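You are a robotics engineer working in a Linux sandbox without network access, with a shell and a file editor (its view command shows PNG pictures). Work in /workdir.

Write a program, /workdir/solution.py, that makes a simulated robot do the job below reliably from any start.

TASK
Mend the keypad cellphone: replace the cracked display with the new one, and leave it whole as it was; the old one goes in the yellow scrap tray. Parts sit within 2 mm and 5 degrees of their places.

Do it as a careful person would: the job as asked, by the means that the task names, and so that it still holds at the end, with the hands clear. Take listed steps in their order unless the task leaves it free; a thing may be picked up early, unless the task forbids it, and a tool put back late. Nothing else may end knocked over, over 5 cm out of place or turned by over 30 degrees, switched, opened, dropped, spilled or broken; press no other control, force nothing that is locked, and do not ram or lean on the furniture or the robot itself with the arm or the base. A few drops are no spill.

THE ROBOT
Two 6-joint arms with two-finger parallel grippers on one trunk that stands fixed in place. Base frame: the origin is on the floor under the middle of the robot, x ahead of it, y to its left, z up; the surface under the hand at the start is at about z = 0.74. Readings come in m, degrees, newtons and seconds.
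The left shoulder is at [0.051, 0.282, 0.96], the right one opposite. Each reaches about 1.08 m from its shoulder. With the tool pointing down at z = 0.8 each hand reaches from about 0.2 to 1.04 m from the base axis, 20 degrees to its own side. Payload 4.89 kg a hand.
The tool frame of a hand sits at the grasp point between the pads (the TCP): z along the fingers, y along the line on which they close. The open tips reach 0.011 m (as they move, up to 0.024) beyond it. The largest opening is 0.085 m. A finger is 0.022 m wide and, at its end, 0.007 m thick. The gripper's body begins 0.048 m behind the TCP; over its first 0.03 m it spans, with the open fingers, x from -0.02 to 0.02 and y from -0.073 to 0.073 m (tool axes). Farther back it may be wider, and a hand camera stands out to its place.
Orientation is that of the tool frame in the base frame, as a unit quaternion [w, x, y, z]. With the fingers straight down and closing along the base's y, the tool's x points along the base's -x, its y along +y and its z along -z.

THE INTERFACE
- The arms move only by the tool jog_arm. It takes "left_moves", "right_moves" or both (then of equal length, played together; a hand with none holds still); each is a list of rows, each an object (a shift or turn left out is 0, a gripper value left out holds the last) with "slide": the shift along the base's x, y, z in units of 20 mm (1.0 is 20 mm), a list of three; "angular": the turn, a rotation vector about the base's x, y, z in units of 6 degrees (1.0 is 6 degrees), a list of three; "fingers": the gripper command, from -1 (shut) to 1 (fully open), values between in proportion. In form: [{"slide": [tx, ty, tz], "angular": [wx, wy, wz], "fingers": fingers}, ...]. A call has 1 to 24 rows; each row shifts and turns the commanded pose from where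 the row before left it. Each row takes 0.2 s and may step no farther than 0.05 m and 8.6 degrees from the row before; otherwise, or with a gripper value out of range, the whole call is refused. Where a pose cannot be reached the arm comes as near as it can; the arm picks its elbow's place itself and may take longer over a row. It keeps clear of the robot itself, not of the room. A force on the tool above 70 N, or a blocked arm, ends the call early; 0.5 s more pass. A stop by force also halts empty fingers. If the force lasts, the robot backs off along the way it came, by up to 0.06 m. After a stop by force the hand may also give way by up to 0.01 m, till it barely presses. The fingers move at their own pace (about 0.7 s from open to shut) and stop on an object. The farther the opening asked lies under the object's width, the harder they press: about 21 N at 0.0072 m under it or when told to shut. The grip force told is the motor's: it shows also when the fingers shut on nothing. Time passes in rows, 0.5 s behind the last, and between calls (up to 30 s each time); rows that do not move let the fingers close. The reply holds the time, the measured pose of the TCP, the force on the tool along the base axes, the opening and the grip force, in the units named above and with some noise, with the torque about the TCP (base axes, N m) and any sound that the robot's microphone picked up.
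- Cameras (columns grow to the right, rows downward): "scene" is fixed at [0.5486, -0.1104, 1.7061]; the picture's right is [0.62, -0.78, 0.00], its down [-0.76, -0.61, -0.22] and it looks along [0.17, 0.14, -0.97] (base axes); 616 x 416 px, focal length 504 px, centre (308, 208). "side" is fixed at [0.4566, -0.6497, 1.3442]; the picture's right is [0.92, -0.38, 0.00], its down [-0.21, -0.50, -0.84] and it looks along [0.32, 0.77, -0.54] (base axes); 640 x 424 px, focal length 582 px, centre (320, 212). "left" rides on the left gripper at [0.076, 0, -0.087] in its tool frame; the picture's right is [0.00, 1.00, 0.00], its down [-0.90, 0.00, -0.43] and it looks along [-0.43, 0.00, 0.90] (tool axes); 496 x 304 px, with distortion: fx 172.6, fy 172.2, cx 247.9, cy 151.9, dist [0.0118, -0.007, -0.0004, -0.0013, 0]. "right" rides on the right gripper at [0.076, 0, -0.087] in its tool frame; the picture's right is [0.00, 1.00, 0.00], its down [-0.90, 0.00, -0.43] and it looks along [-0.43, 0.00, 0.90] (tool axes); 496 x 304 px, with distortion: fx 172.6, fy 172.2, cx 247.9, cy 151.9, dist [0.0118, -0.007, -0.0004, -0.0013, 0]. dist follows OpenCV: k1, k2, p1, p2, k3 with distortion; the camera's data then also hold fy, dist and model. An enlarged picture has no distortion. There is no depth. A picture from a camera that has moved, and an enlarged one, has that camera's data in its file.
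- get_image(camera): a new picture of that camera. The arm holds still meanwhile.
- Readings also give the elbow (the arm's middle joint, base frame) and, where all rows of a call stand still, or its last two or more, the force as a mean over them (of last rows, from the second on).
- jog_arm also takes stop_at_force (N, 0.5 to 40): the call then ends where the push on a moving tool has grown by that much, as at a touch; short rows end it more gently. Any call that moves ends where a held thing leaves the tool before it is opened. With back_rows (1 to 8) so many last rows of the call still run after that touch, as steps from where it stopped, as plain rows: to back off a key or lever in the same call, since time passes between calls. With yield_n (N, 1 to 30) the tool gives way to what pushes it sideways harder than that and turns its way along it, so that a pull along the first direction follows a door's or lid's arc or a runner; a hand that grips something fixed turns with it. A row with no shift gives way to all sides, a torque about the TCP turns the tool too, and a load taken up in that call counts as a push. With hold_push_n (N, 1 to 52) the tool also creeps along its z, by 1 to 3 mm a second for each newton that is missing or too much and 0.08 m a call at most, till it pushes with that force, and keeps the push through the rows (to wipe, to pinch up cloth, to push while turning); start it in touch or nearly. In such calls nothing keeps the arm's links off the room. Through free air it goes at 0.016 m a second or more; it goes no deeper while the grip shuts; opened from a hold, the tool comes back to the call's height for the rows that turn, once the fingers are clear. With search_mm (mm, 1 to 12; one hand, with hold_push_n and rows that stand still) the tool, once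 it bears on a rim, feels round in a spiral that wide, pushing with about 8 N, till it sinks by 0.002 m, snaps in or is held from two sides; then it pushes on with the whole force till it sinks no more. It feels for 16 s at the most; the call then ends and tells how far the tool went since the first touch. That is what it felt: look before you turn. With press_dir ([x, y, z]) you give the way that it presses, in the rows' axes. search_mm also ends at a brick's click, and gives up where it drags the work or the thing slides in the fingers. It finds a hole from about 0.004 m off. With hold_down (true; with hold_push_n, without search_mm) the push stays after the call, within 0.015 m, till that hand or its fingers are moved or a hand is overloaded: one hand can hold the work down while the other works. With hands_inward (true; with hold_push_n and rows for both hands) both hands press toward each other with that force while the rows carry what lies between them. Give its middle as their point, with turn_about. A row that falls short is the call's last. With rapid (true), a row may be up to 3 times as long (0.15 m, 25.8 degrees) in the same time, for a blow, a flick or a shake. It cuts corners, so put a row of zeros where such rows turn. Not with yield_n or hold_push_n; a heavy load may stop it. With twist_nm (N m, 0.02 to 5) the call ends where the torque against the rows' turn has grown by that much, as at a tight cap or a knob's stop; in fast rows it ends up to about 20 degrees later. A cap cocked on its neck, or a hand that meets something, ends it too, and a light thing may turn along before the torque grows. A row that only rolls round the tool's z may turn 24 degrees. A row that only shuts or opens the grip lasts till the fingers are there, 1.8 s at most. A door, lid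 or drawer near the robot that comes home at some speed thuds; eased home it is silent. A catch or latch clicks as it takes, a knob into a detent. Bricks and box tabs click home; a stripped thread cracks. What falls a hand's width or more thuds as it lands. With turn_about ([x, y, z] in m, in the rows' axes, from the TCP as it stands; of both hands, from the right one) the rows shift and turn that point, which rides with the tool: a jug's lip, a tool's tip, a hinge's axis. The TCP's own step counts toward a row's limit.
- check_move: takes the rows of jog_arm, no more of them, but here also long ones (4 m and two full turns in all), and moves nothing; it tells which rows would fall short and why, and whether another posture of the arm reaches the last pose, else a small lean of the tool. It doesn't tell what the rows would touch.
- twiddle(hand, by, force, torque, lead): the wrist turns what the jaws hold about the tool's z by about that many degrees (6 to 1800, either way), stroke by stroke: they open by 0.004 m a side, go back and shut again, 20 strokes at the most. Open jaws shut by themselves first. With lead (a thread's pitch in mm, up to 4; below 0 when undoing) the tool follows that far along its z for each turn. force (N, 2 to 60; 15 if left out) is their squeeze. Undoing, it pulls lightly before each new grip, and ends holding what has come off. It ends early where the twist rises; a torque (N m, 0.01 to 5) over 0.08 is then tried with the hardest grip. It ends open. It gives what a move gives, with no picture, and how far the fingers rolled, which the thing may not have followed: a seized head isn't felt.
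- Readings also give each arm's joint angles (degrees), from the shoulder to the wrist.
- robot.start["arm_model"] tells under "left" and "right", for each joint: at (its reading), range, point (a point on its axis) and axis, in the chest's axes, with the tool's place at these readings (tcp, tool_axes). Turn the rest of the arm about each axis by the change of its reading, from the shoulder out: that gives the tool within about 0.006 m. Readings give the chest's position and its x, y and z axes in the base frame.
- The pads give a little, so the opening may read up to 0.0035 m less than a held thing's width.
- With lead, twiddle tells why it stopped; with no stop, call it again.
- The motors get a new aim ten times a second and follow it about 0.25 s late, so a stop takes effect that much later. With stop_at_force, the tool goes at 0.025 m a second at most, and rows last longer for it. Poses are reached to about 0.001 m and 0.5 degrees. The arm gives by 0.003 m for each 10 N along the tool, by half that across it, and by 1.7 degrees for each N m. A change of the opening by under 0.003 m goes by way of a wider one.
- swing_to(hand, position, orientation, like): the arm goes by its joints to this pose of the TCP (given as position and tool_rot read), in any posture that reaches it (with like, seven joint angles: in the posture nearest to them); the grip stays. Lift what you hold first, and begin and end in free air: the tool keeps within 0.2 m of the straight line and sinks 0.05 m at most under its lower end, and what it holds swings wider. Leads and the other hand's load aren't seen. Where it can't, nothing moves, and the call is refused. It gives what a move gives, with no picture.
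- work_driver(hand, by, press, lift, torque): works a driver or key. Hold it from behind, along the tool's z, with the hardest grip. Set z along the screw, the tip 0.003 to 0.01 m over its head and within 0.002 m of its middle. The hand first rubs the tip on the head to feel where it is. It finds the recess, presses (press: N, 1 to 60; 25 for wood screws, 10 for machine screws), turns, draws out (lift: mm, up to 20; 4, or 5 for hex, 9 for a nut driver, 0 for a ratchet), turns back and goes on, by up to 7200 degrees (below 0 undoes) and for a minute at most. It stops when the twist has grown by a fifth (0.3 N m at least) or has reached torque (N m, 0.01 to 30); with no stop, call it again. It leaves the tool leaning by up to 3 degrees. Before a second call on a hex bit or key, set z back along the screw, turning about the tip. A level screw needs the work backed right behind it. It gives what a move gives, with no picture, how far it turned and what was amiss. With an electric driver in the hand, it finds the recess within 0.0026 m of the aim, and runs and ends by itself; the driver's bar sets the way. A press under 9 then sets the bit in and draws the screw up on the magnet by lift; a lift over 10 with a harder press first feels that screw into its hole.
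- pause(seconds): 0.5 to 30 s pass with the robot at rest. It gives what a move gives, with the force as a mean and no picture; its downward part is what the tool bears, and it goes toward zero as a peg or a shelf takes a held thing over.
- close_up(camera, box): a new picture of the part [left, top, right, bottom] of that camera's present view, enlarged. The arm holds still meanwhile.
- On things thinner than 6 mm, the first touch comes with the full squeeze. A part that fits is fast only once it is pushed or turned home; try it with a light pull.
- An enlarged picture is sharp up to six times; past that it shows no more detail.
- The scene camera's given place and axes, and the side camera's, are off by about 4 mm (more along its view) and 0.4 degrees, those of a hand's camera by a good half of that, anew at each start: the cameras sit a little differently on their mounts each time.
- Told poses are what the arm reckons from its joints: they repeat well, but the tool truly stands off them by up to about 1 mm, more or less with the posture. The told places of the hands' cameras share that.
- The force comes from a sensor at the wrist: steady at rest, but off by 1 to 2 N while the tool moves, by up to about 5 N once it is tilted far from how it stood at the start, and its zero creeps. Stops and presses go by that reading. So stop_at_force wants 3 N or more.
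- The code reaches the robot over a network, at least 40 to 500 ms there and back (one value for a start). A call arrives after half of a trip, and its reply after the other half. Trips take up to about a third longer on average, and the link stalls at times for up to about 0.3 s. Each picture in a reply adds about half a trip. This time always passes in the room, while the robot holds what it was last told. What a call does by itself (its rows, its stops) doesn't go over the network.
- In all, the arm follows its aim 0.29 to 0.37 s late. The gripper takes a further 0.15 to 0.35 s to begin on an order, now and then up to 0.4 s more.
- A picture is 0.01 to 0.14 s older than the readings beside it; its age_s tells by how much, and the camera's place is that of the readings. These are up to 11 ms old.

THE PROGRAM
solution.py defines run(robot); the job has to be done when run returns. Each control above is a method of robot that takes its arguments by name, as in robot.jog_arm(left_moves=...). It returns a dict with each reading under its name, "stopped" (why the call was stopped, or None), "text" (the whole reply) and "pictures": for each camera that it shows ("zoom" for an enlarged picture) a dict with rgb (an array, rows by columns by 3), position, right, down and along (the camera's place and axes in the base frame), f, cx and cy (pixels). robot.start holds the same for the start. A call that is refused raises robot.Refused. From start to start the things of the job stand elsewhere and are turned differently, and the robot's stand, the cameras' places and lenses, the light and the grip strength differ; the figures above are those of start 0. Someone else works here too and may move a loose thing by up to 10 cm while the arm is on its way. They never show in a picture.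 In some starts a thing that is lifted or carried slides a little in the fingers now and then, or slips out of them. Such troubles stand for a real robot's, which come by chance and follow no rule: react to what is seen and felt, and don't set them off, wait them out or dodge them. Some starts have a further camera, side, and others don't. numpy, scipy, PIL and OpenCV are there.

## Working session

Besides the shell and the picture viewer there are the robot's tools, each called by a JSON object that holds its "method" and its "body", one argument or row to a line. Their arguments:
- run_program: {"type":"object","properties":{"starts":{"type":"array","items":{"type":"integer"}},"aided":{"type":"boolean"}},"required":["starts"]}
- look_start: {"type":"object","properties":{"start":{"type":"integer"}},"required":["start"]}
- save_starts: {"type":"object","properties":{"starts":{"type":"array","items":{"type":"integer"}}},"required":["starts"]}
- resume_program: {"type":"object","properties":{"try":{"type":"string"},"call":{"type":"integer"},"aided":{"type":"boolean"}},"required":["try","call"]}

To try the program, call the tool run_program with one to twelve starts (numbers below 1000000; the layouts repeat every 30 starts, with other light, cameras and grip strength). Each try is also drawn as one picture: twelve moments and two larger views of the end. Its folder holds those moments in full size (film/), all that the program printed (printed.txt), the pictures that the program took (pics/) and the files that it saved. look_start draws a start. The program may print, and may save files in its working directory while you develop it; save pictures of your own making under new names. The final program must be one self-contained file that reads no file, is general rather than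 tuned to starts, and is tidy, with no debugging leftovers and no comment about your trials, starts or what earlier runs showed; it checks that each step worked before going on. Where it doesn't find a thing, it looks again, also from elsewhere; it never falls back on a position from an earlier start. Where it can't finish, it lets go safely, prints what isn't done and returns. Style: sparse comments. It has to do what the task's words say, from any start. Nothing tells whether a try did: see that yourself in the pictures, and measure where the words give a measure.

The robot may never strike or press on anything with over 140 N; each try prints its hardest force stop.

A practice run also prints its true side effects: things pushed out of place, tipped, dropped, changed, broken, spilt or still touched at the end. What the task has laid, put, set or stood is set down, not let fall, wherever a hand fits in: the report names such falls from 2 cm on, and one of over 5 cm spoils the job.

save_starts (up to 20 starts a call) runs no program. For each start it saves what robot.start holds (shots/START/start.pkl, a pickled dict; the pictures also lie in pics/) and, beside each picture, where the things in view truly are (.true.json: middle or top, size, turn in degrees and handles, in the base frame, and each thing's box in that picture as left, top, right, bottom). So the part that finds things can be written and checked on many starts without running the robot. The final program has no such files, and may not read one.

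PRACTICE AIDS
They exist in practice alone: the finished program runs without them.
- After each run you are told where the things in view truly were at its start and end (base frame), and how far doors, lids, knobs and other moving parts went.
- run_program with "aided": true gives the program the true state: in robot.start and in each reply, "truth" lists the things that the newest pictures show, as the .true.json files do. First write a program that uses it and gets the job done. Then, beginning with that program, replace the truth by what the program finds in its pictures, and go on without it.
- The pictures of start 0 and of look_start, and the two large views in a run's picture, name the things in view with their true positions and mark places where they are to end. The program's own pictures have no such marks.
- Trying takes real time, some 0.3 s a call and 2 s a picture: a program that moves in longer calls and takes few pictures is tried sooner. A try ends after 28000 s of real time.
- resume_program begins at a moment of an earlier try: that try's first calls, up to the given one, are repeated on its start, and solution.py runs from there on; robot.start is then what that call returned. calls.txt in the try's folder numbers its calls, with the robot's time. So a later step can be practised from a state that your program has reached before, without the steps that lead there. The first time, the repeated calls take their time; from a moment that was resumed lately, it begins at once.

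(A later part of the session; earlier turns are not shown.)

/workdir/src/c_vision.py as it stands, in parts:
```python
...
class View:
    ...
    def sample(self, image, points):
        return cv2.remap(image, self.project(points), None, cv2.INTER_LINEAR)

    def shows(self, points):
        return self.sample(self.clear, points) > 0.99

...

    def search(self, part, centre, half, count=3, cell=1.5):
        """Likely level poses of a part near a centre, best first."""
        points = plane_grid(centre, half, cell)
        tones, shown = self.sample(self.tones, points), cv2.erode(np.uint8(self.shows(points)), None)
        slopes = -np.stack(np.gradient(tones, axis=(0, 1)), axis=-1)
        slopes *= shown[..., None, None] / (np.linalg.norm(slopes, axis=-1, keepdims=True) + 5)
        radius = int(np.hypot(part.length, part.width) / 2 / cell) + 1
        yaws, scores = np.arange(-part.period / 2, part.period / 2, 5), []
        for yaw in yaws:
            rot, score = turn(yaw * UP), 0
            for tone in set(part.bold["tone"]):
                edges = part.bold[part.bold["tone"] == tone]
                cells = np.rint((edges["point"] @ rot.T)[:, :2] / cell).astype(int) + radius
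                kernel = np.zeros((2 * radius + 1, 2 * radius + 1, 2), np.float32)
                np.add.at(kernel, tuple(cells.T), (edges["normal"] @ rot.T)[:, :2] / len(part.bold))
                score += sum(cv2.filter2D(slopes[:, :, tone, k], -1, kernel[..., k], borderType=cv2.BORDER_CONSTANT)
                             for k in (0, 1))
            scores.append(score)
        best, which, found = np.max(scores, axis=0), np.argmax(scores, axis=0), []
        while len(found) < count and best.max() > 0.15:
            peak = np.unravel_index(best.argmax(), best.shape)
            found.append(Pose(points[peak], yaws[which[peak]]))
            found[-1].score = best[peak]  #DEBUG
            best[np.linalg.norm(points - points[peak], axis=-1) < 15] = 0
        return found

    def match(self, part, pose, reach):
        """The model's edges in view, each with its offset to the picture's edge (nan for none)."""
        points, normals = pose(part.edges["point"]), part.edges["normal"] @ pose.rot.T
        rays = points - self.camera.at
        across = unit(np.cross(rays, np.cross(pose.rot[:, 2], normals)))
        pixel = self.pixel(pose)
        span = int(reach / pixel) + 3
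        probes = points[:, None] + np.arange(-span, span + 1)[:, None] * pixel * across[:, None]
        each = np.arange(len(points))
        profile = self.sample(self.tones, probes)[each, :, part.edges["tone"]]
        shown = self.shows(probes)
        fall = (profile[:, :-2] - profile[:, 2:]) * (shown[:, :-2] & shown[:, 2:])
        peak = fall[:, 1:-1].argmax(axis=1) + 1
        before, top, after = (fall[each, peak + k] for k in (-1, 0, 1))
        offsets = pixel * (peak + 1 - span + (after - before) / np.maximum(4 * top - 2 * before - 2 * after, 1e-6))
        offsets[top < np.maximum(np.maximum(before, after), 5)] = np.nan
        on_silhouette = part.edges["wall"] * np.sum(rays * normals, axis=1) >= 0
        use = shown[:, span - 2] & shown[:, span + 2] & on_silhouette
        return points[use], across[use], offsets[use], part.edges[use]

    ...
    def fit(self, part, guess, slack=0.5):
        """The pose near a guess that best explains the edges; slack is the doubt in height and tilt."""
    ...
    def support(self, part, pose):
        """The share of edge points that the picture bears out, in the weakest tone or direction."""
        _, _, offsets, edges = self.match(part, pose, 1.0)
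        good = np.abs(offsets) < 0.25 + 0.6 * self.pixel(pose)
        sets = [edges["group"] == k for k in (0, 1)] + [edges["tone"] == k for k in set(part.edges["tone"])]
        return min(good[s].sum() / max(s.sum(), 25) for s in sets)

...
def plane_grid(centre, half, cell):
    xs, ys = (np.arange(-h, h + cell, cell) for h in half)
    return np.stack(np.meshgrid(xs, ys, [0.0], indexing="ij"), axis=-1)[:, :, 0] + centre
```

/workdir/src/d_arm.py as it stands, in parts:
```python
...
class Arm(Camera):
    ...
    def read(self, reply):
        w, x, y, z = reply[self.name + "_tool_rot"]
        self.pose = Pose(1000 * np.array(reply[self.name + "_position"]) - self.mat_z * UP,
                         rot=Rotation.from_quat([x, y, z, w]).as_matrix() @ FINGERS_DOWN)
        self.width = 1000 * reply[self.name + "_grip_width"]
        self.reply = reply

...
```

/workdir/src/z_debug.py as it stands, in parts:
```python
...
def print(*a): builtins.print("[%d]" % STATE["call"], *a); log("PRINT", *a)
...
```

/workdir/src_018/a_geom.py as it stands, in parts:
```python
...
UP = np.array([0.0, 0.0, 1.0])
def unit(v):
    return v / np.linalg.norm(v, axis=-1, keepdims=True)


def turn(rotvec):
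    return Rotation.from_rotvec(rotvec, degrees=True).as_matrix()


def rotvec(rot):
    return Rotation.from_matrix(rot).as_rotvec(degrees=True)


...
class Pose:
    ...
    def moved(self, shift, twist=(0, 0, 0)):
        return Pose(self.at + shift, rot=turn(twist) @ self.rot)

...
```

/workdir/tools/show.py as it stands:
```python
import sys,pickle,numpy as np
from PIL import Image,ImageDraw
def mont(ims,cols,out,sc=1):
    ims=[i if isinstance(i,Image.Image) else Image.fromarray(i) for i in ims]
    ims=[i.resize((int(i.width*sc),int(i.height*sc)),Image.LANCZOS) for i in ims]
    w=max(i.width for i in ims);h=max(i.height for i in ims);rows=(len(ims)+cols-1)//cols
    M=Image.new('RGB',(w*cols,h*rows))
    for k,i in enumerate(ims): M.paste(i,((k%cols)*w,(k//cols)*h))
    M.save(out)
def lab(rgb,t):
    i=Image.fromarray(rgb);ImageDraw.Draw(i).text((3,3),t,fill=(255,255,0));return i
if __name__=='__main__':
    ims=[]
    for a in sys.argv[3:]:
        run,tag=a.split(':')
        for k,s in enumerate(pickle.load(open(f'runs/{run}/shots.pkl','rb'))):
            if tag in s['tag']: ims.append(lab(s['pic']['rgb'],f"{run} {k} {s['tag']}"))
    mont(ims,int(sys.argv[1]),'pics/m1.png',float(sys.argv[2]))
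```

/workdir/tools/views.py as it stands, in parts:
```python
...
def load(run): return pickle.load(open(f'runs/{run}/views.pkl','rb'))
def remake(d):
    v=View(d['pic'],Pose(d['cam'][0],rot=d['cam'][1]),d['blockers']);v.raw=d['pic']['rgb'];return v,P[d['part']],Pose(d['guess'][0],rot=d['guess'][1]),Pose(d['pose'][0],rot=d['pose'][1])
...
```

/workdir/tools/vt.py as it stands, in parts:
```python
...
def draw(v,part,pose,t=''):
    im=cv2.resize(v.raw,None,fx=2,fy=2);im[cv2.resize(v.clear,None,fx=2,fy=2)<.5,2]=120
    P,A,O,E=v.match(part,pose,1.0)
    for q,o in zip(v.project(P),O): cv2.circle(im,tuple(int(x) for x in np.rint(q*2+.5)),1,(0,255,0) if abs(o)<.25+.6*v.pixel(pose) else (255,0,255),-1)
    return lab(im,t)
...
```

View /workdir/runs/019_start32/film.png

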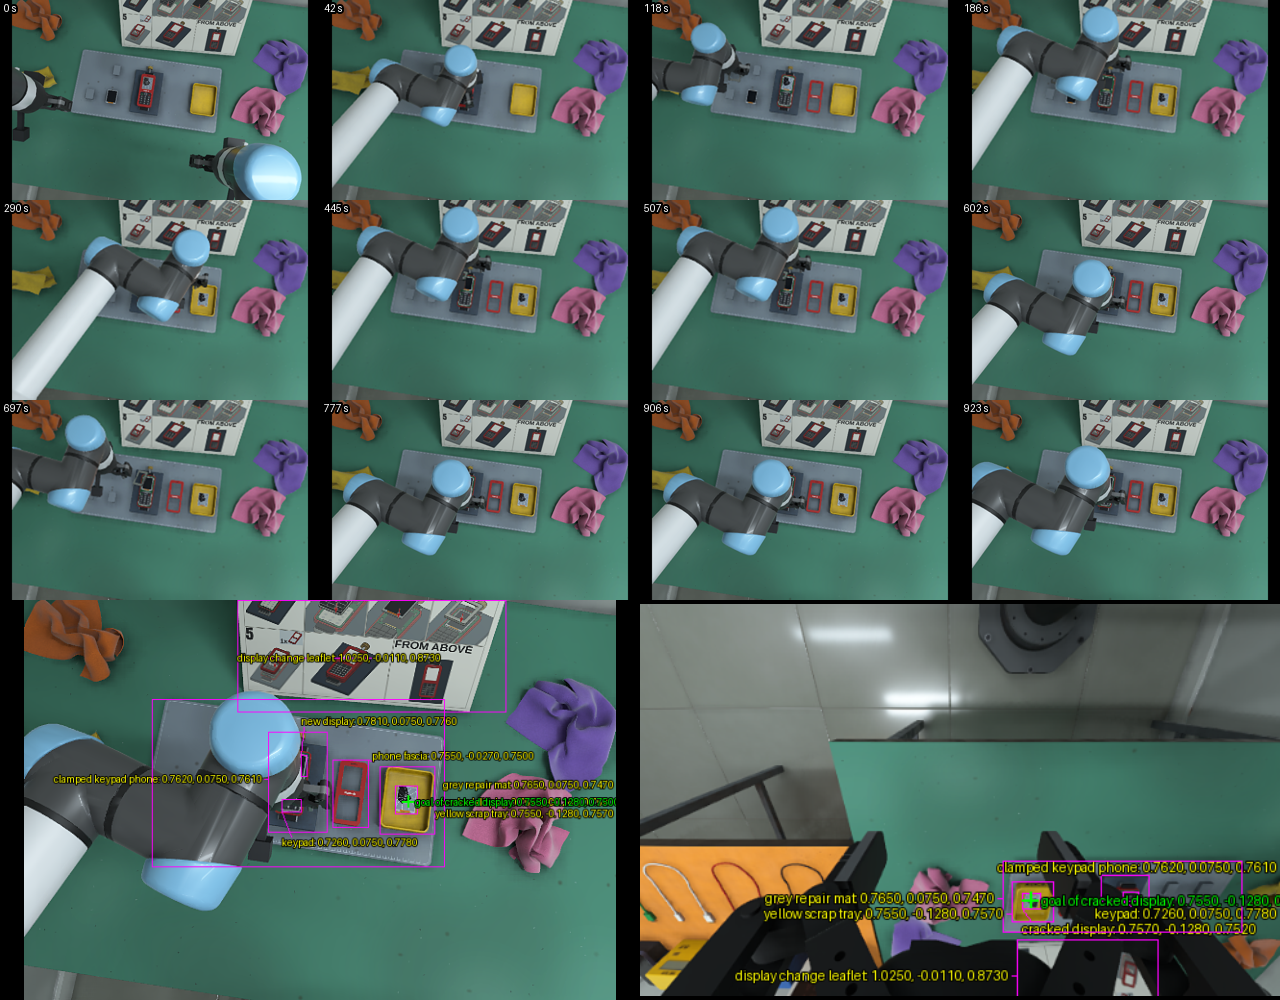

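```bash
cd /workdir && awk '$1>=183 && $1<=208' runs/019_start30/log.txt | cut -c1-230; for s in 30 35 37 38 40 41 42; do echo == $s; grep -E "height|seat error|calibrated|heard" runs/019_start$s/log.txt | cut -c1-170; done; cat tools/views.py
```

```text
 184    locate fascia
 186        . r 247.0 [754.7 -71.8 817.3] [ 0.11  0.11 -1.15] f [0.6, 0.2, 0.3] w 0.0851 0.0
 187     view 26 fascia OK support 1.00 <[755.26 -71.96   8.87] r[-0.03  0.34 -0.9 ]>
 187    locate -> <[755.26 -71.96   8.87] r[-0.03  0.34 -0.9 ]>
 188       . r 249.1 [754.6 -71.7 817.2] [ 0.11  0.23 -1.15] f [0.1, 0.7, 0.3] w 0.056 0.0
 189       . r 252.1 [755.4 -72.  777.7] [ 0.11  0.11 -1.15] f [0.8, 0.8, 0.8] w 0.056 0.0
 189    TRUE phone fascia [0.809, -0.084, 0.75] -1.0 0
 189    settle <[755.26 -71.96  32.23] r[ 0.   0.  -0.9]> (0.7, 0.3, 1, 1, 1, 0.3)
 190       . r 254.8 [755.3 -71.9 773.6] [ 0.    0.23 -1.15] f [0.2, -0.1, 1.2] w 0.0563 0.2 stopped in row 10 (right hand): the force on the tool changed by as much as was asked; the commanded pose now lies on the row's line, as 
 191       . r 256.4 [755.3 -71.9 773.6] [ 0.    0.23 -1.15] f [0.4, -0.4, 1.2] w 0.0563 0.5 stopped in row 5 (right hand): the force on the tool changed by as much as was asked; the commanded pose now lies on the row's line, as f
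 191  PRINT Trouble: the fingers don't get down beside the fascia.
 191  is_seated fascia
 191   locate fascia
 193       . r 258.8 [755.1 -72.1 817.6] [ 0.11  0.23 -1.15] f [0.1, 0.6, -0.1] w 0.056 0.0
 194       . r 260.0 [755.1 -72.  817.6] [ 0.11  0.23 -1.15] f [0.1, 0.4, -0.2] w 0.0851 0.0
 195    view 27 fascia NO support 0.45 <[754.96 -82.33   9.01] r[ 0.15 -0.22 -1.45]>
 196    view 28 fascia OK support 1.00 <[809.3  -83.72   8.98] r[-0.31  0.62 -1.53]>
 198       . r 263.4 [809.4 -83.6 817. ] [ 0.11  0.23 -1.6 ] f [-0.1, 0.1, -0.2] w 0.0851 0.1
 199    view 29 fascia OK support 1.00 <[809.34 -83.65   8.78] r[-0.05  0.39 -1.54]>
 199   locate -> <[809.34 -83.65   8.78] r[-0.05  0.39 -1.54]>
 199   seat error fascia <[  54.4  -109.5   -27.22] r[-0.05  0.39 -1.52]>
 199  is_seated -> False
 199  put_on fascia
 199   pick fascia <[796.99  25.86  36.  ] r[ 0.    0.   -0.02]>
 201    locate fascia
 203        . r 265.6 [809.4 -83.6 816.9] [ 0.11  0.23 -1.6 ] f [-0.8, 0.3, -0.2] w 0.0851 0.1
 204     view 30 fascia OK support 1.00 <[809.32 -83.6    8.72] r[-0.05  0.38 -1.54]>
 204    locate -> <[809.32 -83.6    8.72] r[-0.05  0.38 -1.54]>
 205       . r 267.8 [809.3 -83.6 816.9] [-0.23 -0.23 -1.6 ] f [0.1, 0.0, -0.3] w 0.056 0.0
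 206       . r 270.8 [809.4 -83.6 777.1] [-0.23 -0.23 -1.6 ] f [0.5, -0.1, 0.4] w 0.056 0.0
 206    settle <[809.32 -83.6   32.08] r[ 0.    0.   -1.54]> (0.7, 0.3, 1, 1, 1, 0.3)
 207       . r 274.4 [809.1 -83.5 768.6] [-0.23 -0.23 -1.6 ] f [0.1, 0.4, 1.5] w 0.056 0.1
 208       . r 276.3 [809.2 -83.6 768.5] [ 0.11  0.23 -1.6 ] f [0.4, 0.0, 0.2] w 0.05 21.7
 208    TRUE phone fascia [0.809, -0.084, 0.75] -2.0 0
== 30
  31    calibrated [-1.41  3.74  5.41  0.36 -0.12 -0.23] <[754.75  25.8   36.  ] r[-0.05  0.11 -0.03]> [np.float64(1.0), np.float64(1.0), np.float64(1.0), np.float64(1.0)
  48       . r 63.3 [754.8  25.7 802.3] [-0.34  0.11 -0.23] f [0.3, -0.4, 0.0] w 0.0497 20.2 heard: pop
 146   height new display 0.17739900724386004
 152   seat error new display <[-0.01 -0.22 -0.03] r[-0.18 -0.03 -0.36]>
 176   height bracket -0.19572267472889848
 182   seat error bracket <[-0.19  0.03  0.19] r[-0.01  0.47 -0.05]>
 199   seat error fascia <[  54.4  -109.5   -27.22] r[-0.05  0.39 -1.52]>
 223       . r 300.5 [754.4  25.3 795.5] [ 0.23 -0.23  0.23] f [1.1, 0.1, 0.0] w 0.05 22.0 heard: snap stopped in row 10 (right hand): the force on the tool changed by as
 223   height fascia -0.4621692199832452
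 231   seat error fascia <[-0.05 -0.16 -0.06] r[ 0.03  0.33 -0.01]>
== 35
  31    calibrated [ 2.82  1.34 -1.44 -0.03  0.02 -0.16] <[755.16 -25.18  36.  ] r[-0.06  0.01 -0.05]> [np.float64(1.0), np.float64(0.98), np.float64(0.94), np.float64(1.
  48       . r 57.5 [755.8 -25.1 803.2] [ 0.    0.   -0.11] f [-0.3, -0.1, -0.5] w 0.0499 34.6 heard: pop
 147   height new display 0.10702686821365148
 153   seat error new display <[-0.12 -0.04  0.12] r[-0.04 -0.07 -0.  ]>
 176   height bracket -0.11716683741557432
 182   seat error bracket <[ 0.17 -0.67 -0.1 ] r[-0.08  0.09  0.03]>
 203       . r 259.8 [755.3 -24.9 796.9] [ 0.11 -0.23 -0.11] f [0.4, -1.0, -0.4] w 0.0499 36.1 heard: snap stopped in row 10 (right hand): the force on the tool changed b
 203   height fascia -0.020681436002632836
 211   seat error fascia <[-0.11 -0.17 -0.04] r[ 0.04  0.18 -0.12]>
== 37
  28    calibrated [ 1.94 -0.71 -0.44 -0.09  0.07 -0.33] <[654.7  -24.65  36.  ] r[-0.01  0.26  0.14]> [np.float64(1.0), np.float64(1.0), np.float64(0.99), np.float64(1.0
  44       . r 55.7 [654.5 -24.7 803.7] [ 0.23 -0.34  0.34] f [-0.2, 0.1, 1.0] w 0.0501 33.8 heard: pop
 147   seat error new display <[  4.05 -15.56   1.61] r[ -0.04  -0.11 -11.09]>
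 165   height new display 0.5167808977795119
 171   seat error new display <[ 0.04  0.09 -0.54] r[ 0.19 -0.01  0.16]>
 196   height bracket -0.2507485452238285
 202   seat error bracket <[-0.4   0.12  0.33] r[ 0.17  0.53 -0.07]>
 223       . r 283.9 [654.7 -24.8 795.9] [ 0.11 -0.57  0.  ] f [-0.3, -0.6, 0.1] w 0.0501 34.8 heard: snap stopped in row 10 (right hand): the force on the tool changed b
 223   height fascia -0.6524342862475621
 231   seat error fascia <[-0.15  0.03 -0.36] r[-0.01  0.65  0.12]>
== 38
  28    calibrated [ 1.23  0.59  2.97  0.11  0.08 -0.2 ] <[705.18 -25.76  36.  ] r[-0.05  0.05  0.17]> [np.float64(1.0), np.float64(1.0), np.float64(1.0), np.float64(1.0)
  44       . r 53.8 [705.4 -25.8 803.1] [-0.11 -0.23  0.34] f [-0.2, -0.3, -0.5] w 0.05 29.1 heard: pop
 145   height new display -0.06801815329605532
 151   seat error new display <[-0.07  0.31  0.19] r[ 0.03  0.15 -0.28]>
 171   height bracket -0.0575407044065912
 177   seat error bracket <[ 0.07 -0.38  0.07] r[-0.09  0.04  0.23]>
 201       . r 259.0 [705.1 -25.5 795.9] [-0.23 -0.23  0.11] f [0.4, 0.6, -1.6] w 0.05 29.4 heard: snap stopped in row 10 (right hand): the force on the tool changed by a
 201   height fascia -0.40418077491221993
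 209   seat error fascia <[ 0.02 -0.06 -0.2 ] r[-0.01  0.17  0.09]>
== 40
  31    calibrated [ 1.07  1.19 -0.92 -0.27 -0.11  0.64] <[754.87 -24.52  36.  ] r[ 0.04  0.12 -0.39]> [np.float64(1.0), np.float64(1.0), np.float64(1.0), np.float64(1.0)
  47       . r 56.2 [755.1 -24.4 803.3] [ 0.    0.11 -0.34] f [0.3, -0.4, 0.0] w 0.0501 31.7 heard: pop
 151   height new display 0.4164653526091371
 157   seat error new display <[-0.28  0.18 -0.27] r[ 0.12 -0.11 -0.19]>
 177   height bracket -0.242866577044893
 183   seat error bracket <[ 0.08 -0.32  0.27] r[0.05 0.35 0.1 ]>
 205       . r 264.1 [754.2 -24.5 795.9] [-0.46 -0.92  0.11] f [0.4, -0.8, -0.8] w 0.0501 32.0 heard: snap stopped in row 11 (right hand): the force on the tool changed b
 205   height fascia -0.6816531743909877
 213   seat error fascia <[-0.08 -0.18 -0.29] r[0.19 0.24 0.09]>
== 41
  31    calibrated [-0.05  2.05  4.84 -0.22  0.1   0.18] <[656.06 -25.66  36.  ] r[-0.02 -0.02 -0.12]> [np.float64(1.0), np.float64(1.0), np.float64(1.0), np.float64(1.0)
  47       . r 61.9 [656.1 -25.4 804.1] [0.11 0.11 0.  ] f [0.3, 0.4, -0.6] w 0.0499 21.1 heard: pop
 146   height new display 0.2938890682590696
 152   seat error new display <[ 0.29  0.38 -0.03] r[-0.12 -0.23 -0.31]>
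 171   height bracket -0.22589792245946327
 177   seat error bracket <[ 0.07  0.07 -0.1 ] r[-0.    0.1  -0.06]>
 195       . r 275.7 [655.9 -25.7 796.9] [ 0.11 -0.34  0.  ] f [1.8, 0.8, -0.8] w 0.0499 21.2 heard: snap stopped in row 10 (right hand): the force on the tool changed by
 195   height fascia -0.5329516997777048
 203   seat error fascia <[ 0.13 -0.01 -0.34] r[ 0.04  0.15 -0.  ]>
== 42
  31    calibrated [ 2.68 -1.21  1.27  0.11  0.01  0.18] <[705.16 124.92  36.  ] r[-0.02  0.24 -0.19]> [np.float64(1.0), np.float64(0.99), np.float64(1.0), np.float64(1.0
  47       . l 61.1 [705.5 124.9 803.6] [ 0.11  0.23 -0.34] f [0.0, 0.3, -0.7] w 0.0499 26.7 heard: pop
 149   height new display 0.16901672680586088
 155   seat error new display <[-0.32  0.26  0.15] r[ 0.01  0.24 -0.04]>
 174   height bracket -0.13380430215433137
 180   seat error bracket <[-0.12 -0.17 -0.13] r[0.24 0.24 0.03]>
 198       . l 279.3 [705.3 125.2 795.9] [ 0.11  0.   -0.46] f [1.2, 0.4, 0.6] w 0.0499 26.8 heard: snap stopped in row 10 (left hand): the force on the tool changed by a
 198   height fascia -0.45910684393259515
 206   seat error fascia <[-0.24 -0.14 -0.23] r[ 0.08  0.39 -0.11]>
from vt import *
P={p.name:p for p in (FASCIA,BODY,BRACKET,NEW,OLD,TRAY)}
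def load(run): return pickle.load(open(f'runs/{run}/views.pkl','rb'))
def remake(d):
    v=View(d['pic'],Pose(d['cam'][0],rot=d['cam'][1]),d['blockers']);v.raw=d['pic']['rgb'];return v,P[d['part']],Pose(d['guess'][0],rot=d['guess'][1]),Pose(d['pose'][0],rot=d['pose'][1])
if __name__=='__main__':
    ims=[]
    for a in sys.argv[3:]:
        run,sel=a.split(':');V=load(run)
        for k in ([k for k,d in enumerate(V) if not d['ok']] if sel=='bad' else range(len(V)) if sel=='' else map(int,sel.split(','))):
            v,part,g,p=remake(V[k]);ims.append(draw(v,part,p,f"{run} #{k} call {V[k]['call']} {part.name} {V[k]['ok']} {v.support(part,p):.2f}"))
    mont(ims,int(sys.argv[1]),'pics/m1.png',float(sys.argv[2]))
```

```bash
cd /workdir && python3 tools/views.py 2 1.2 019_start32:23,24,25,29 && ls runs/019_start32/pics | head -70 | tr '\n' ' '
```

```text
000_left.json 000_left.png 000_right.json 000_right.png 000_scene.json 000_scene.png 000_side.json 000_side.png 001_scene.json 001_scene.png 002_zoom.json 002_zoom.png 008_zoom.json 008_zoom.png 012_zoom.json 012_zoom.png 015_left.json 015_left.png 028_zoom.json 028_zoom.png 031_zoom.json 031_zoom.png 034_zoom.json 034_zoom.png 036_zoom.json 036_zoom.png 039_zoom.json 039_zoom.png 042_left.json 042_left.png 051_zoom.json 051_zoom.png 062_zoom.json 062_zoom.png 072_zoom.json 072_zoom.png 076_zoom.json 076_zoom.png 079_left.json 079_left.png 089_zoom.json 089_zoom.png 101_zoom.json 101_zoom.png 111_zoom.json 111_zoom.png 114_zoom.json 114_zoom.png 117_left.json 117_left.png 118_zoom.json 118_zoom.png 124_zoom.json 124_zoom.png 135_zoom.json 135_zoom.png 138_zoom.json 138_zoom.png 141_zoom.json 141_zoom.png 150_zoom.json 150_zoom.png 154_left.json 154_left.png 155_zoom.json 155_zoom.png 160_zoom.json 160_zoom.png 177_zoom.json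 177_zoom.png 
```

View /workdir/pics/m1.png

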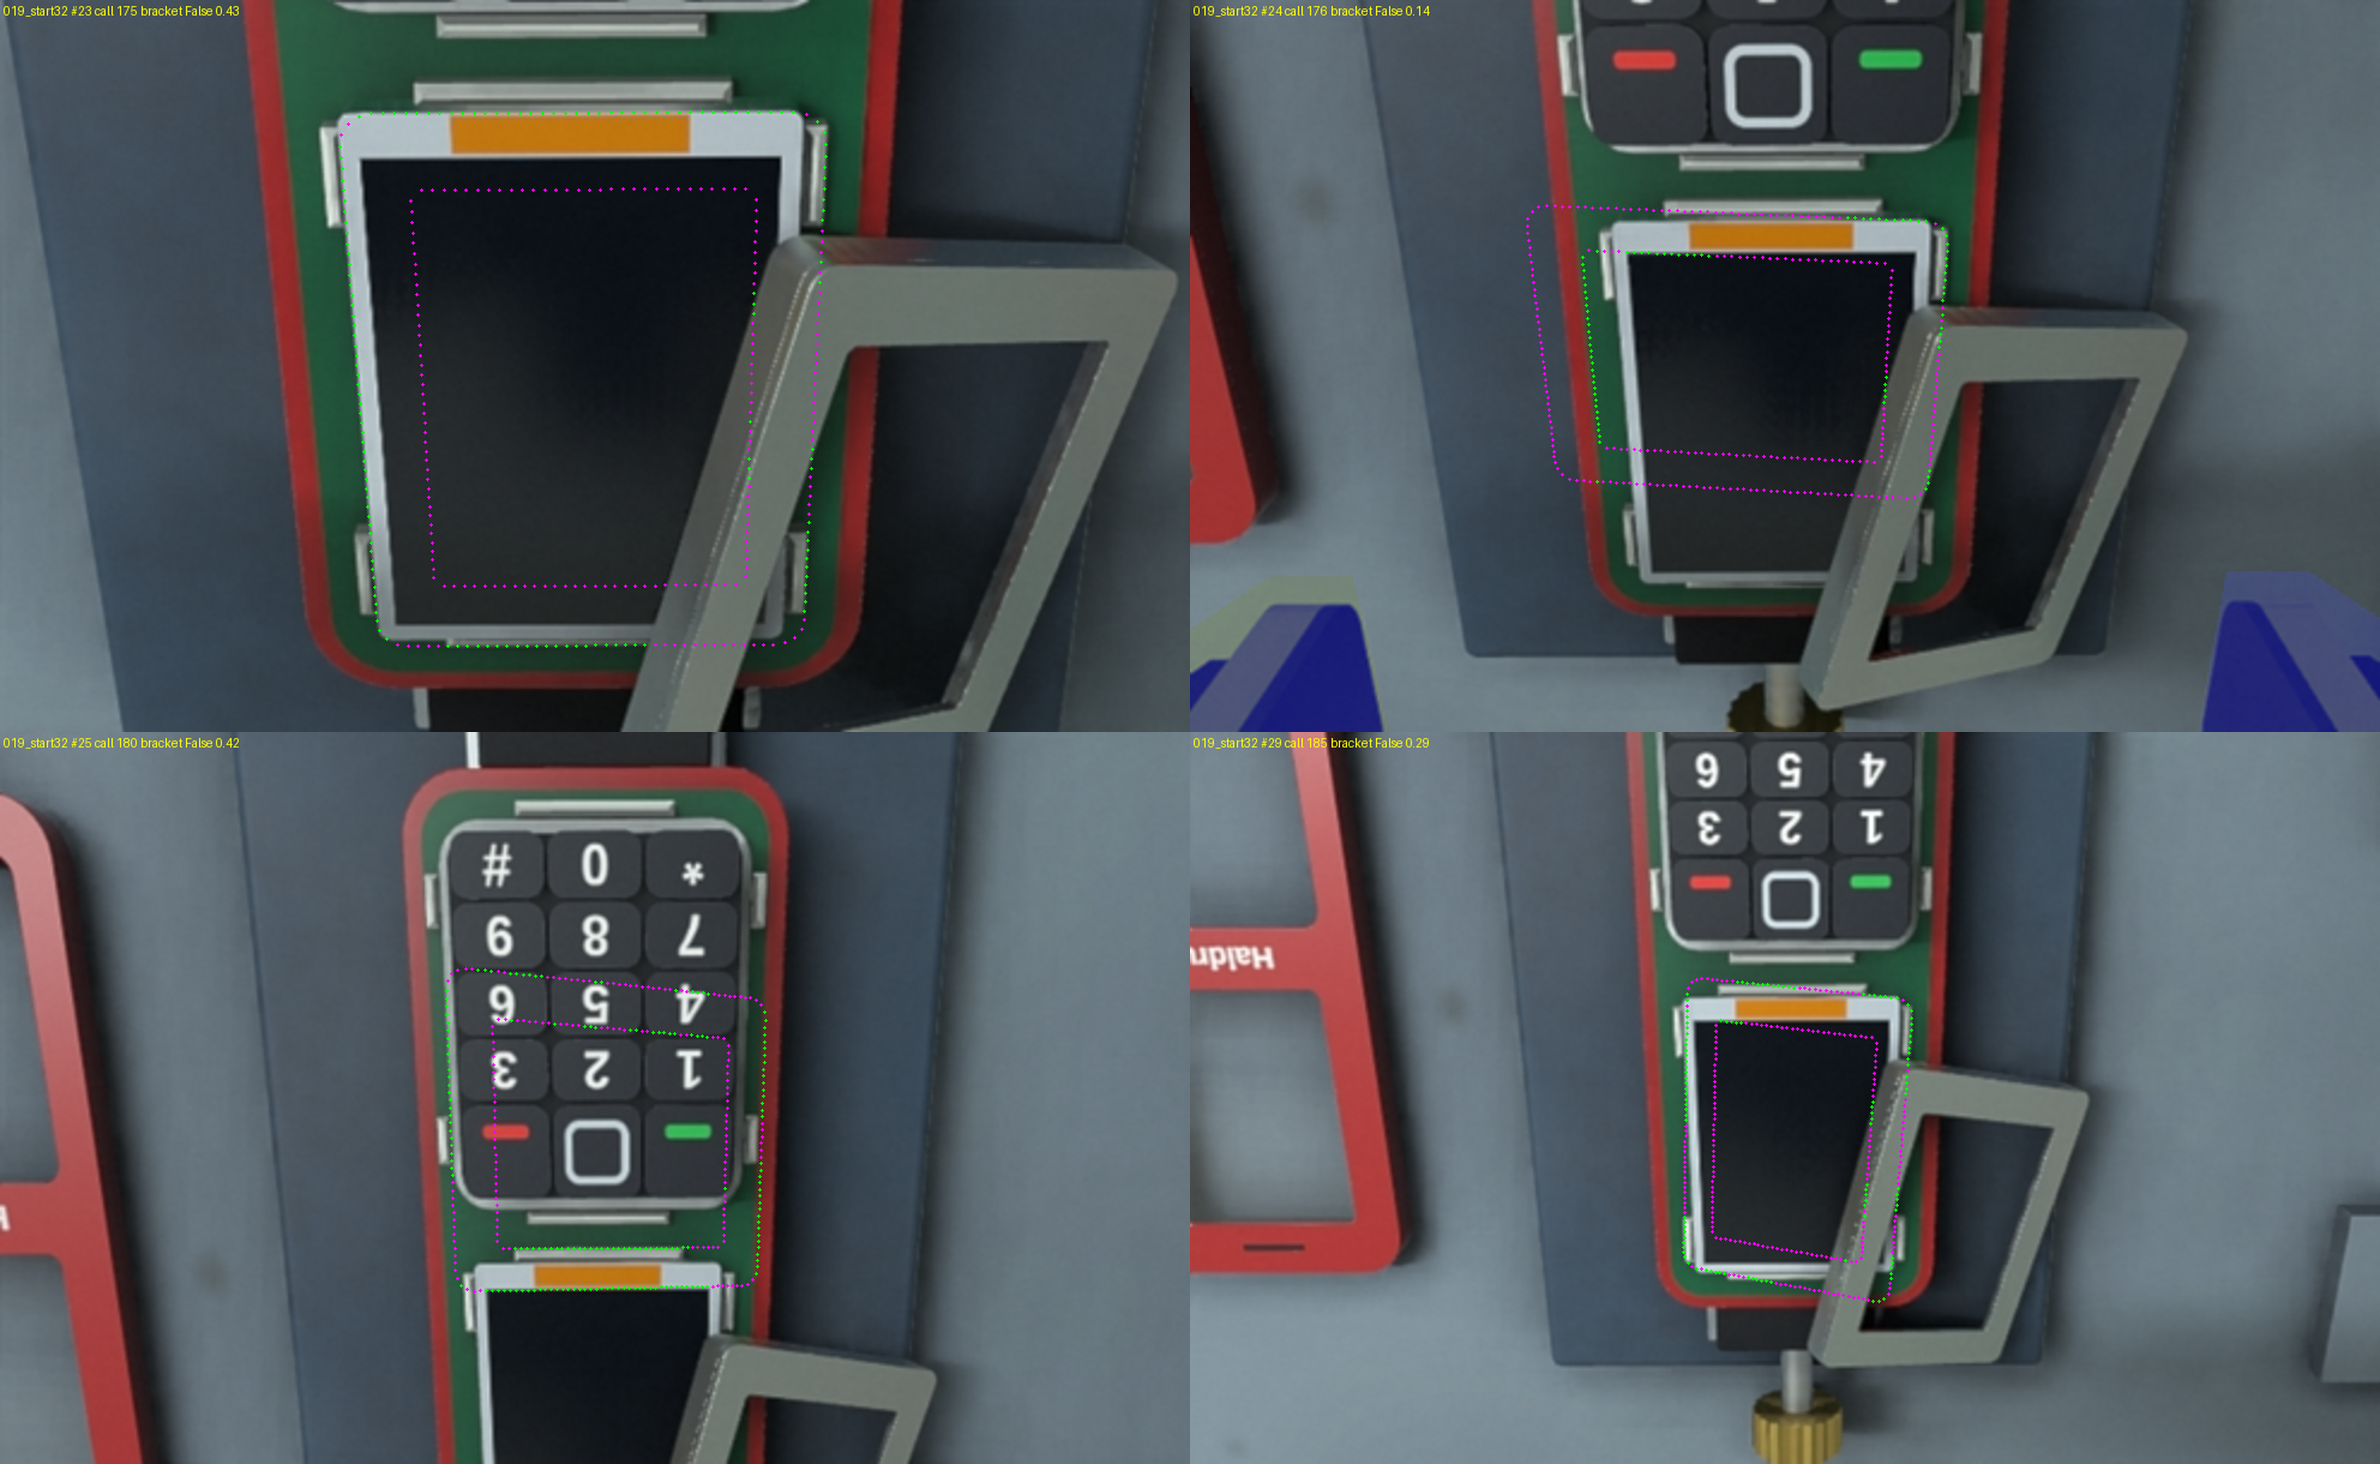

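```bash
cd /workdir && cat tools/vt.py | head -40; nproc; python3 - <<'EOF'
V='src/c_vision.py'
s=open(V).read()
i=s.index('    def search('); j=s.index('    def match(')
s=s[:i]+'''    def flatten(self, points, z):
        """Where the rays through these points meet a level plane."""
        rays = points - self.camera.at
        return self.camera.at + rays * (z - self.camera.z) / rays[..., 2:]

    def search(self, part, centre, half, count=3, cell=1.5, lean=(0, 0, 0)):
        """Likely poses of a part with this lean, at the height of a centre and near it, best first."""
        points = plane_grid(centre, half, cell)
        tones, shown = self.sample(self.tones, points), cv2.erode(np.uint8(self.shows(points)), None)
        slopes = -np.stack(np.gradient(tones, axis=(0, 1)), axis=-1)
        slopes *= shown[..., None, None] / (np.linalg.norm(slopes, axis=-1, keepdims=True) + 5)
        poses = [Pose(centre, yaw).moved(0, lean) for yaw in np.arange(-part.period / 2, part.period / 2, 5)]
        edges, scores = part.bold, []
        strokes = np.stack([edges["point"], edges["point"] + np.cross(UP, edges["normal"])])
        for pose in poses:
            start, end = self.flatten(pose(strokes), pose.z) - pose.at
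            normals, cells = unit(np.cross(end - start, UP))[:, :2], np.rint(start[:, :2] / cell).astype(int)
            radius = np.abs(cells).max()
            kernel = np.zeros((2 * radius + 1, 2 * radius + 1, 4, 2), np.float32)
            np.add.at(kernel, (*(cells + radius).T, edges["tone"]), normals / len(edges))
            scores.append(sum(cv2.filter2D(slopes[:, :, tone, k], -1, kernel[:, :, tone, k], borderType=cv2.BORDER_CONSTANT)
                              for tone in set(edges["tone"]) for k in (0, 1)))
        best, which, found = np.max(scores, axis=0), np.argmax(scores, axis=0), []
        while len(found) < count and best.max() > 0.15:
            peak = np.unravel_index(best.argmax(), best.shape)
            found.append(Pose(points[peak], rot=poses[which[peak]].rot))
            found[-1].score = best[peak]  #DEBUG
            best[np.linalg.norm(points - points[peak], axis=-1) < 15] = 0
        return found

'''+s[j:]
open(V,'w').write(s)
EOF
cat > tools/vt5.py <<'EOF'
from views import *
import time
LEANS=[turn(a*UP)@[t,0,0] for t,n in ((0,1),(20,6),(35,10),(50,12)) for a in np.arange(n)*360/n]
V=load('019_start32');ims=[]
for k in map(int,sys.argv[1:]):
    v,part,g,p=remake(V[k]);t=time.time()
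    G=[g for z in (12,28) for l in LEANS for g in v.search(part,(796,77,z),(90,90),count=3,cell=2,lean=l)]
    t1=time.time()
    F=[v.fit(part,g,20) for g in G];S=np.array([v.support(part,f) for f in F])
    print(k,len(G),t1-t,time.time()-t1)
    rank=np.argsort(np.argsort([-g.score for g in G]))
    for i in np.argsort(-S)[:8]: print('  %.2f'%S[i],'score %.2f rank %d'%(G[i].score,rank[i]),F[i].at.round(1),rotvec(F[i].rot).round(1),round(F[i].tilt,1))
    ims.append(draw(v,part,F[S.argmax()],str(k)))
mont(ims,2,'pics/m1.png',0.7)
EOF
python3 tools/vt5.py 24 29
```

```text
import sys,pickle,time
sys.path.insert(0,'tools')
for f in ('a_geom','b_parts','c_vision'): exec(open(f'src/{f}.py').read())
from show import mont,lab
np.set_printoptions(precision=2,suppress=True,linewidth=200)
FLIP=np.diag([-1.,1,-1])
def told(p): return Pose(np.array(p['position'])*1000-746*UP,rot=Rotation.from_matrix(np.array([p['right'],p['down'],p['along']]).T).as_matrix())
def mk(sh,mount=Pose()):
    tool=Pose(sh['p']*1000-746*UP,rot=sh['R']@FLIP);w=sh['w']*1000
    tip=np.interp(w,[0,20,35.6,43.6,50.4,60.5,70.6,85.3],[23.7,23.8,22.8,21.8,20.8,18.5,15.7,10.7])
    B=[tool(np.vstack([corners([-11.5,11.5],[w/2-.3,w/2+8],[-tip]),corners([-11.5,11.5],[w/2-.3,w/2+30],[40])])*[1,s,1]) for s in(-1,1)]
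    v=View(sh['pic'],told(sh['pic'])*mount,B);v.raw=sh['pic']['rgb'];v.tool=tool;v.tip=tip;return v
def draw(v,part,pose,t=''):
    im=cv2.resize(v.raw,None,fx=2,fy=2);im[cv2.resize(v.clear,None,fx=2,fy=2)<.5,2]=120
    P,A,O,E=v.match(part,pose,1.0)
    for q,o in zip(v.project(P),O): cv2.circle(im,tuple(int(x) for x in np.rint(q*2+.5)),1,(0,255,0) if abs(o)<.25+.6*v.pixel(pose) else (255,0,255),-1)
    return lab(im,t)
if __name__=='__main__':
  NM={'phone fascia':FASCIA,'display bracket':BRACKET,'cracked display':OLD,'new display':NEW}
  res={};ims=[]
  for r in (1,3,4,6,9,13,19,22):
    S=pickle.load(open(f'runs/009_start{r}/shots.pkl','rb'))
    def tr(sh,n):
        t=sh['truth'][n];return Pose(np.array(t['centre'])*1000+(t['size'][2]*500-746)*UP,t['yaw']+90)
    C=tr(S[3],'phone fascia').level(36);v=mk(S[3]);p=v.fit(FASCIA,C,5);mount=Pose((C.at-p.at)@v.camera.rot)
    for k,sh in enumerate(S[:{3:17,9:17,19:16}.get(r,99)]):
        tag=sh['tag'];v=mk(sh,mount);jobs=[]
        for n in NM:
            if n in tag: jobs.append((NM[n],tr(sh,n)))
        if tag in('pocket','open'): jobs.append((BODY,C))
        for part,g in jobs:
            p=v.fit(part,g);rng=np.random.default_rng(k)
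            bad=0
            for _ in range(6):
                q=v.fit(part,g.moved(rng.uniform(-3,3,3)*[1,1,.3],rng.uniform(-3,3,3)*[.2,.2,1]));bad+=q.gap(p)>.4
            s=v.support(part,p);res.setdefault((k,tag),[]).append((s,bad,v.roughness(p) if part in (OLD,NEW) else 0,*(p.at-g.at),p.tilt))
            if s<.7 or bad: ims.append(draw(v,part,p,f'{r} {k} {tag} {s:.2f} bad{bad}'))
  for k,a in res.items(): a=np.array(a);print('%-32s'%str(k),'sup',a[:,0],'bad',a[:,1].sum(),'rough',a[:,2].min().round(1),a[:,2].max().round(1),'d',a[:,3:].mean(0),a[:,3:].std(0))
  print(len(ims));mont(ims[:12],3,'pics/m1.png',.6)
2
24 174 5.210181951522827 3.745496988296509
  0.90 score 0.33 rank 125 [798.9 104.1  26.3] [-31.3   4.1 -14.2] 31.5
  0.90 score 0.38 rank 72 [798.9 104.1  26.3] [-31.3   4.1 -14.2] 31.5
  0.90 score 0.59 rank 1 [798.6 104.2  26.5] [-31.4   3.8 -14.3] 31.6
  0.90 score 0.42 rank 43 [798.9 104.1  26.3] [-31.3   4.1 -14.2] 31.5
  0.90 score 0.34 rank 110 [798.9 104.1  26.3] [-31.3   4.1 -14.2] 31.5
  0.90 score 0.51 rank 7 [798.9 104.1  26.3] [-31.3   4.1 -14.2] 31.5
  0.90 score 0.45 rank 25 [798.9 104.1  26.3] [-31.3   4.1 -14.2] 31.5
  0.90 score 0.76 rank 0 [798.9 104.1  26.3] [-31.3   4.1 -14.2] 31.5
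29 174 5.008526086807251 3.3580329418182373
  0.88 score 0.37 rank 133 [798.8 103.8  26. ] [-30.9   4.2 -14. ] 31.1
  0.88 score 0.36 rank 139 [798.8 103.8  26. ] [-30.9   4.2 -14. ] 31.1
  0.76 score 0.55 rank 9 [797.5 101.6  29.9] [-25.3   6.1 -13.1] 26.0
  0.76 score 0.62 rank 3 [797.5 101.7  29.8] [-25.3   6.1 -13.1] 26.0
  0.76 score 0.76 rank 1 [797.5 101.6  29.8] [-25.3   6.1 -13.1] 26.0
  0.76 score 0.54 rank 11 [797.5 101.6  29.8] [-25.3   6.1 -13.1] 26.0
  0.76 score 0.58 rank 6 [797.5 101.6  29.9] [-25.3   6.1 -13.1] 26.0
  0.76 score 0.46 rank 49 [797.5 101.6  29.8] [-25.3   6.1 -13.1] 26.0
```

View /workdir/pics/m1.png

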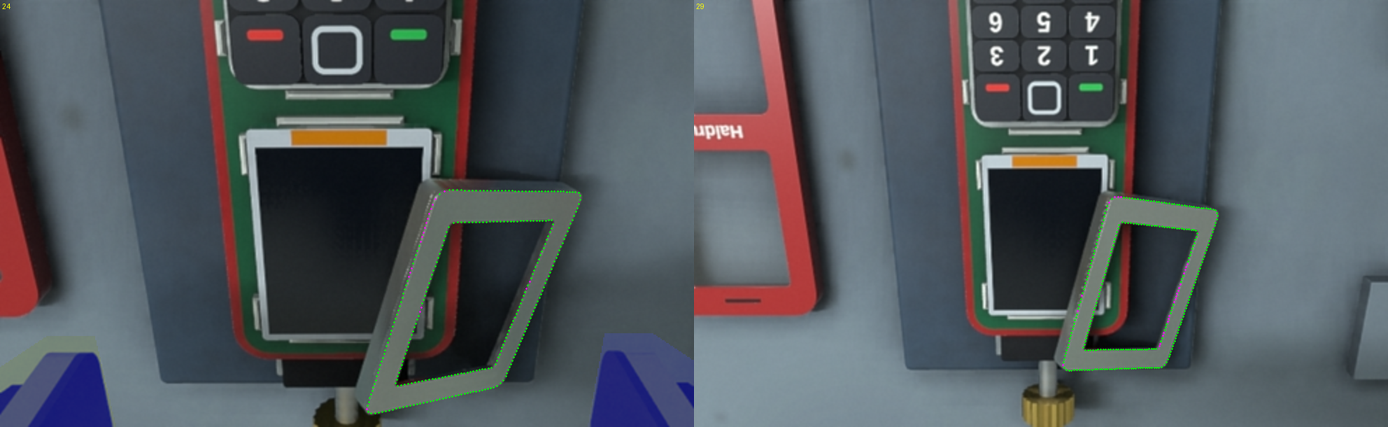

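```bash
cd /workdir && python3 - <<'EOF'
import pickle,numpy as np,glob,json
s=pickle.load(open(sorted(glob.glob('shots/*/start.pkl'))[0],'rb'))
m=s['arm_model']['left'];print(m.keys() if isinstance(m,dict) else m)
print(json.dumps(m)[:1500])
for t in json.load(open(sorted(glob.glob('shots/*/pics/*scene.true.json'))[0])) if 0 else []: print(t)
f=sorted(glob.glob('shots/*/pics/*scene*true.json'))[0];d=json.load(open(f))
for t in (d if isinstance(d,list) else d.get('things',d)): print({k:v for k,v in t.items() if k in('name','centre','size','yaw','tilt')})
EOF
```

```text
dict_keys(['at', 'range', 'point', 'axis', 'slides', 'tcp', 'tool_axes'])
{"at": [3.77, 5.88, 0.0, 99.13, 104.97, 90.02, 3.73], "range": [[-170.0, 170.0], [-95.0, 112.0], [0.0, 0.0], [2.0, 164.0], [-66.0, 273.0], [-170.0, 170.0], [-175.0, 175.0]], "point": [[0.06, 0.42, 0.0], [0.0509, 0.2823, 0.0], [0.0509, 0.2823, 0.0], [0.103, 0.4102, 0.4228], [0.4808, 0.3852, 0.3213], [0.4724, 0.2585, 0.3213], [0.5721, 0.252, 0.2212]], "axis": [[0.0, 0.0, -1.0], [0.0658, 0.9978, 0.0], [0.0, 0.0, 0.0], [0.0658, 0.9978, 0.0], [-0.0658, -0.9978, 0.0], [0.9978, -0.0658, -0.0006], [0.0006, -0.0004, 1.0]], "slides": [false, false, false, false, false, false, false], "tcp": [0.5721, 0.252, 0.0792], "tool_axes": [[-1.0, 0.0007, 0.0006], [0.0007, 1.0, 0.0004], [-0.0006, 0.0004, -1.0]]}
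{'name': 'keypad', 'centre': [0.727, 0.025, 0.778], 'size': [0.04, 0.047, 0.009], 'yaw': -90.0, 'tilt': 0}
{'name': 'new display', 'centre': [0.72, 0.145, 0.756], 'size': [0.035, 0.047, 0.004], 'yaw': -90.0, 'tilt': 0}
{'name': 'display bracket', 'centre': [0.781, 0.025, 0.777], 'size': [0.043, 0.055, 0.005], 'yaw': -90.0, 'tilt': 0}
{'name': 'phone fascia', 'centre': [0.755, 0.025, 0.777], 'size': [0.05, 0.116, 0.009], 'yaw': -90.0, 'tilt': 0}
{'name': 'cracked display', 'centre': [0.781, 0.025, 0.776], 'size': [0.035, 0.047, 0.004], 'yaw': -90.0, 'tilt': 0}
{'name': 'scrap', 'size': [0.079, 0.104], 'yaw': -90.0}
{'name': 'yellow screen cloth', 'centre': [0.734, 0.471, 0.76]}
{'name': 'pink polishing cloth', 'centre': [0.74, -0.394, 0.758]}
{'name': 'clamped keypad phone', 'centre': [0.763, 0.025, 0.761], 'size': [0.1, 0.171, 0.03], 'yaw': -90.0, 'tilt': 0}
{'name': 'yellow scrap tray', 'centre': [0.755, -0.178, 0.757], 'size': [0.085, 0.11, 0.022], 'yaw': -90.0, 'tilt': 0}
{'name': 'grey repair mat', 'centre': [0.765, 0.025, 0.747], 'size': [0.52, 0.24, 0.014], 'yaw': -90.0, 'tilt': 0}
```

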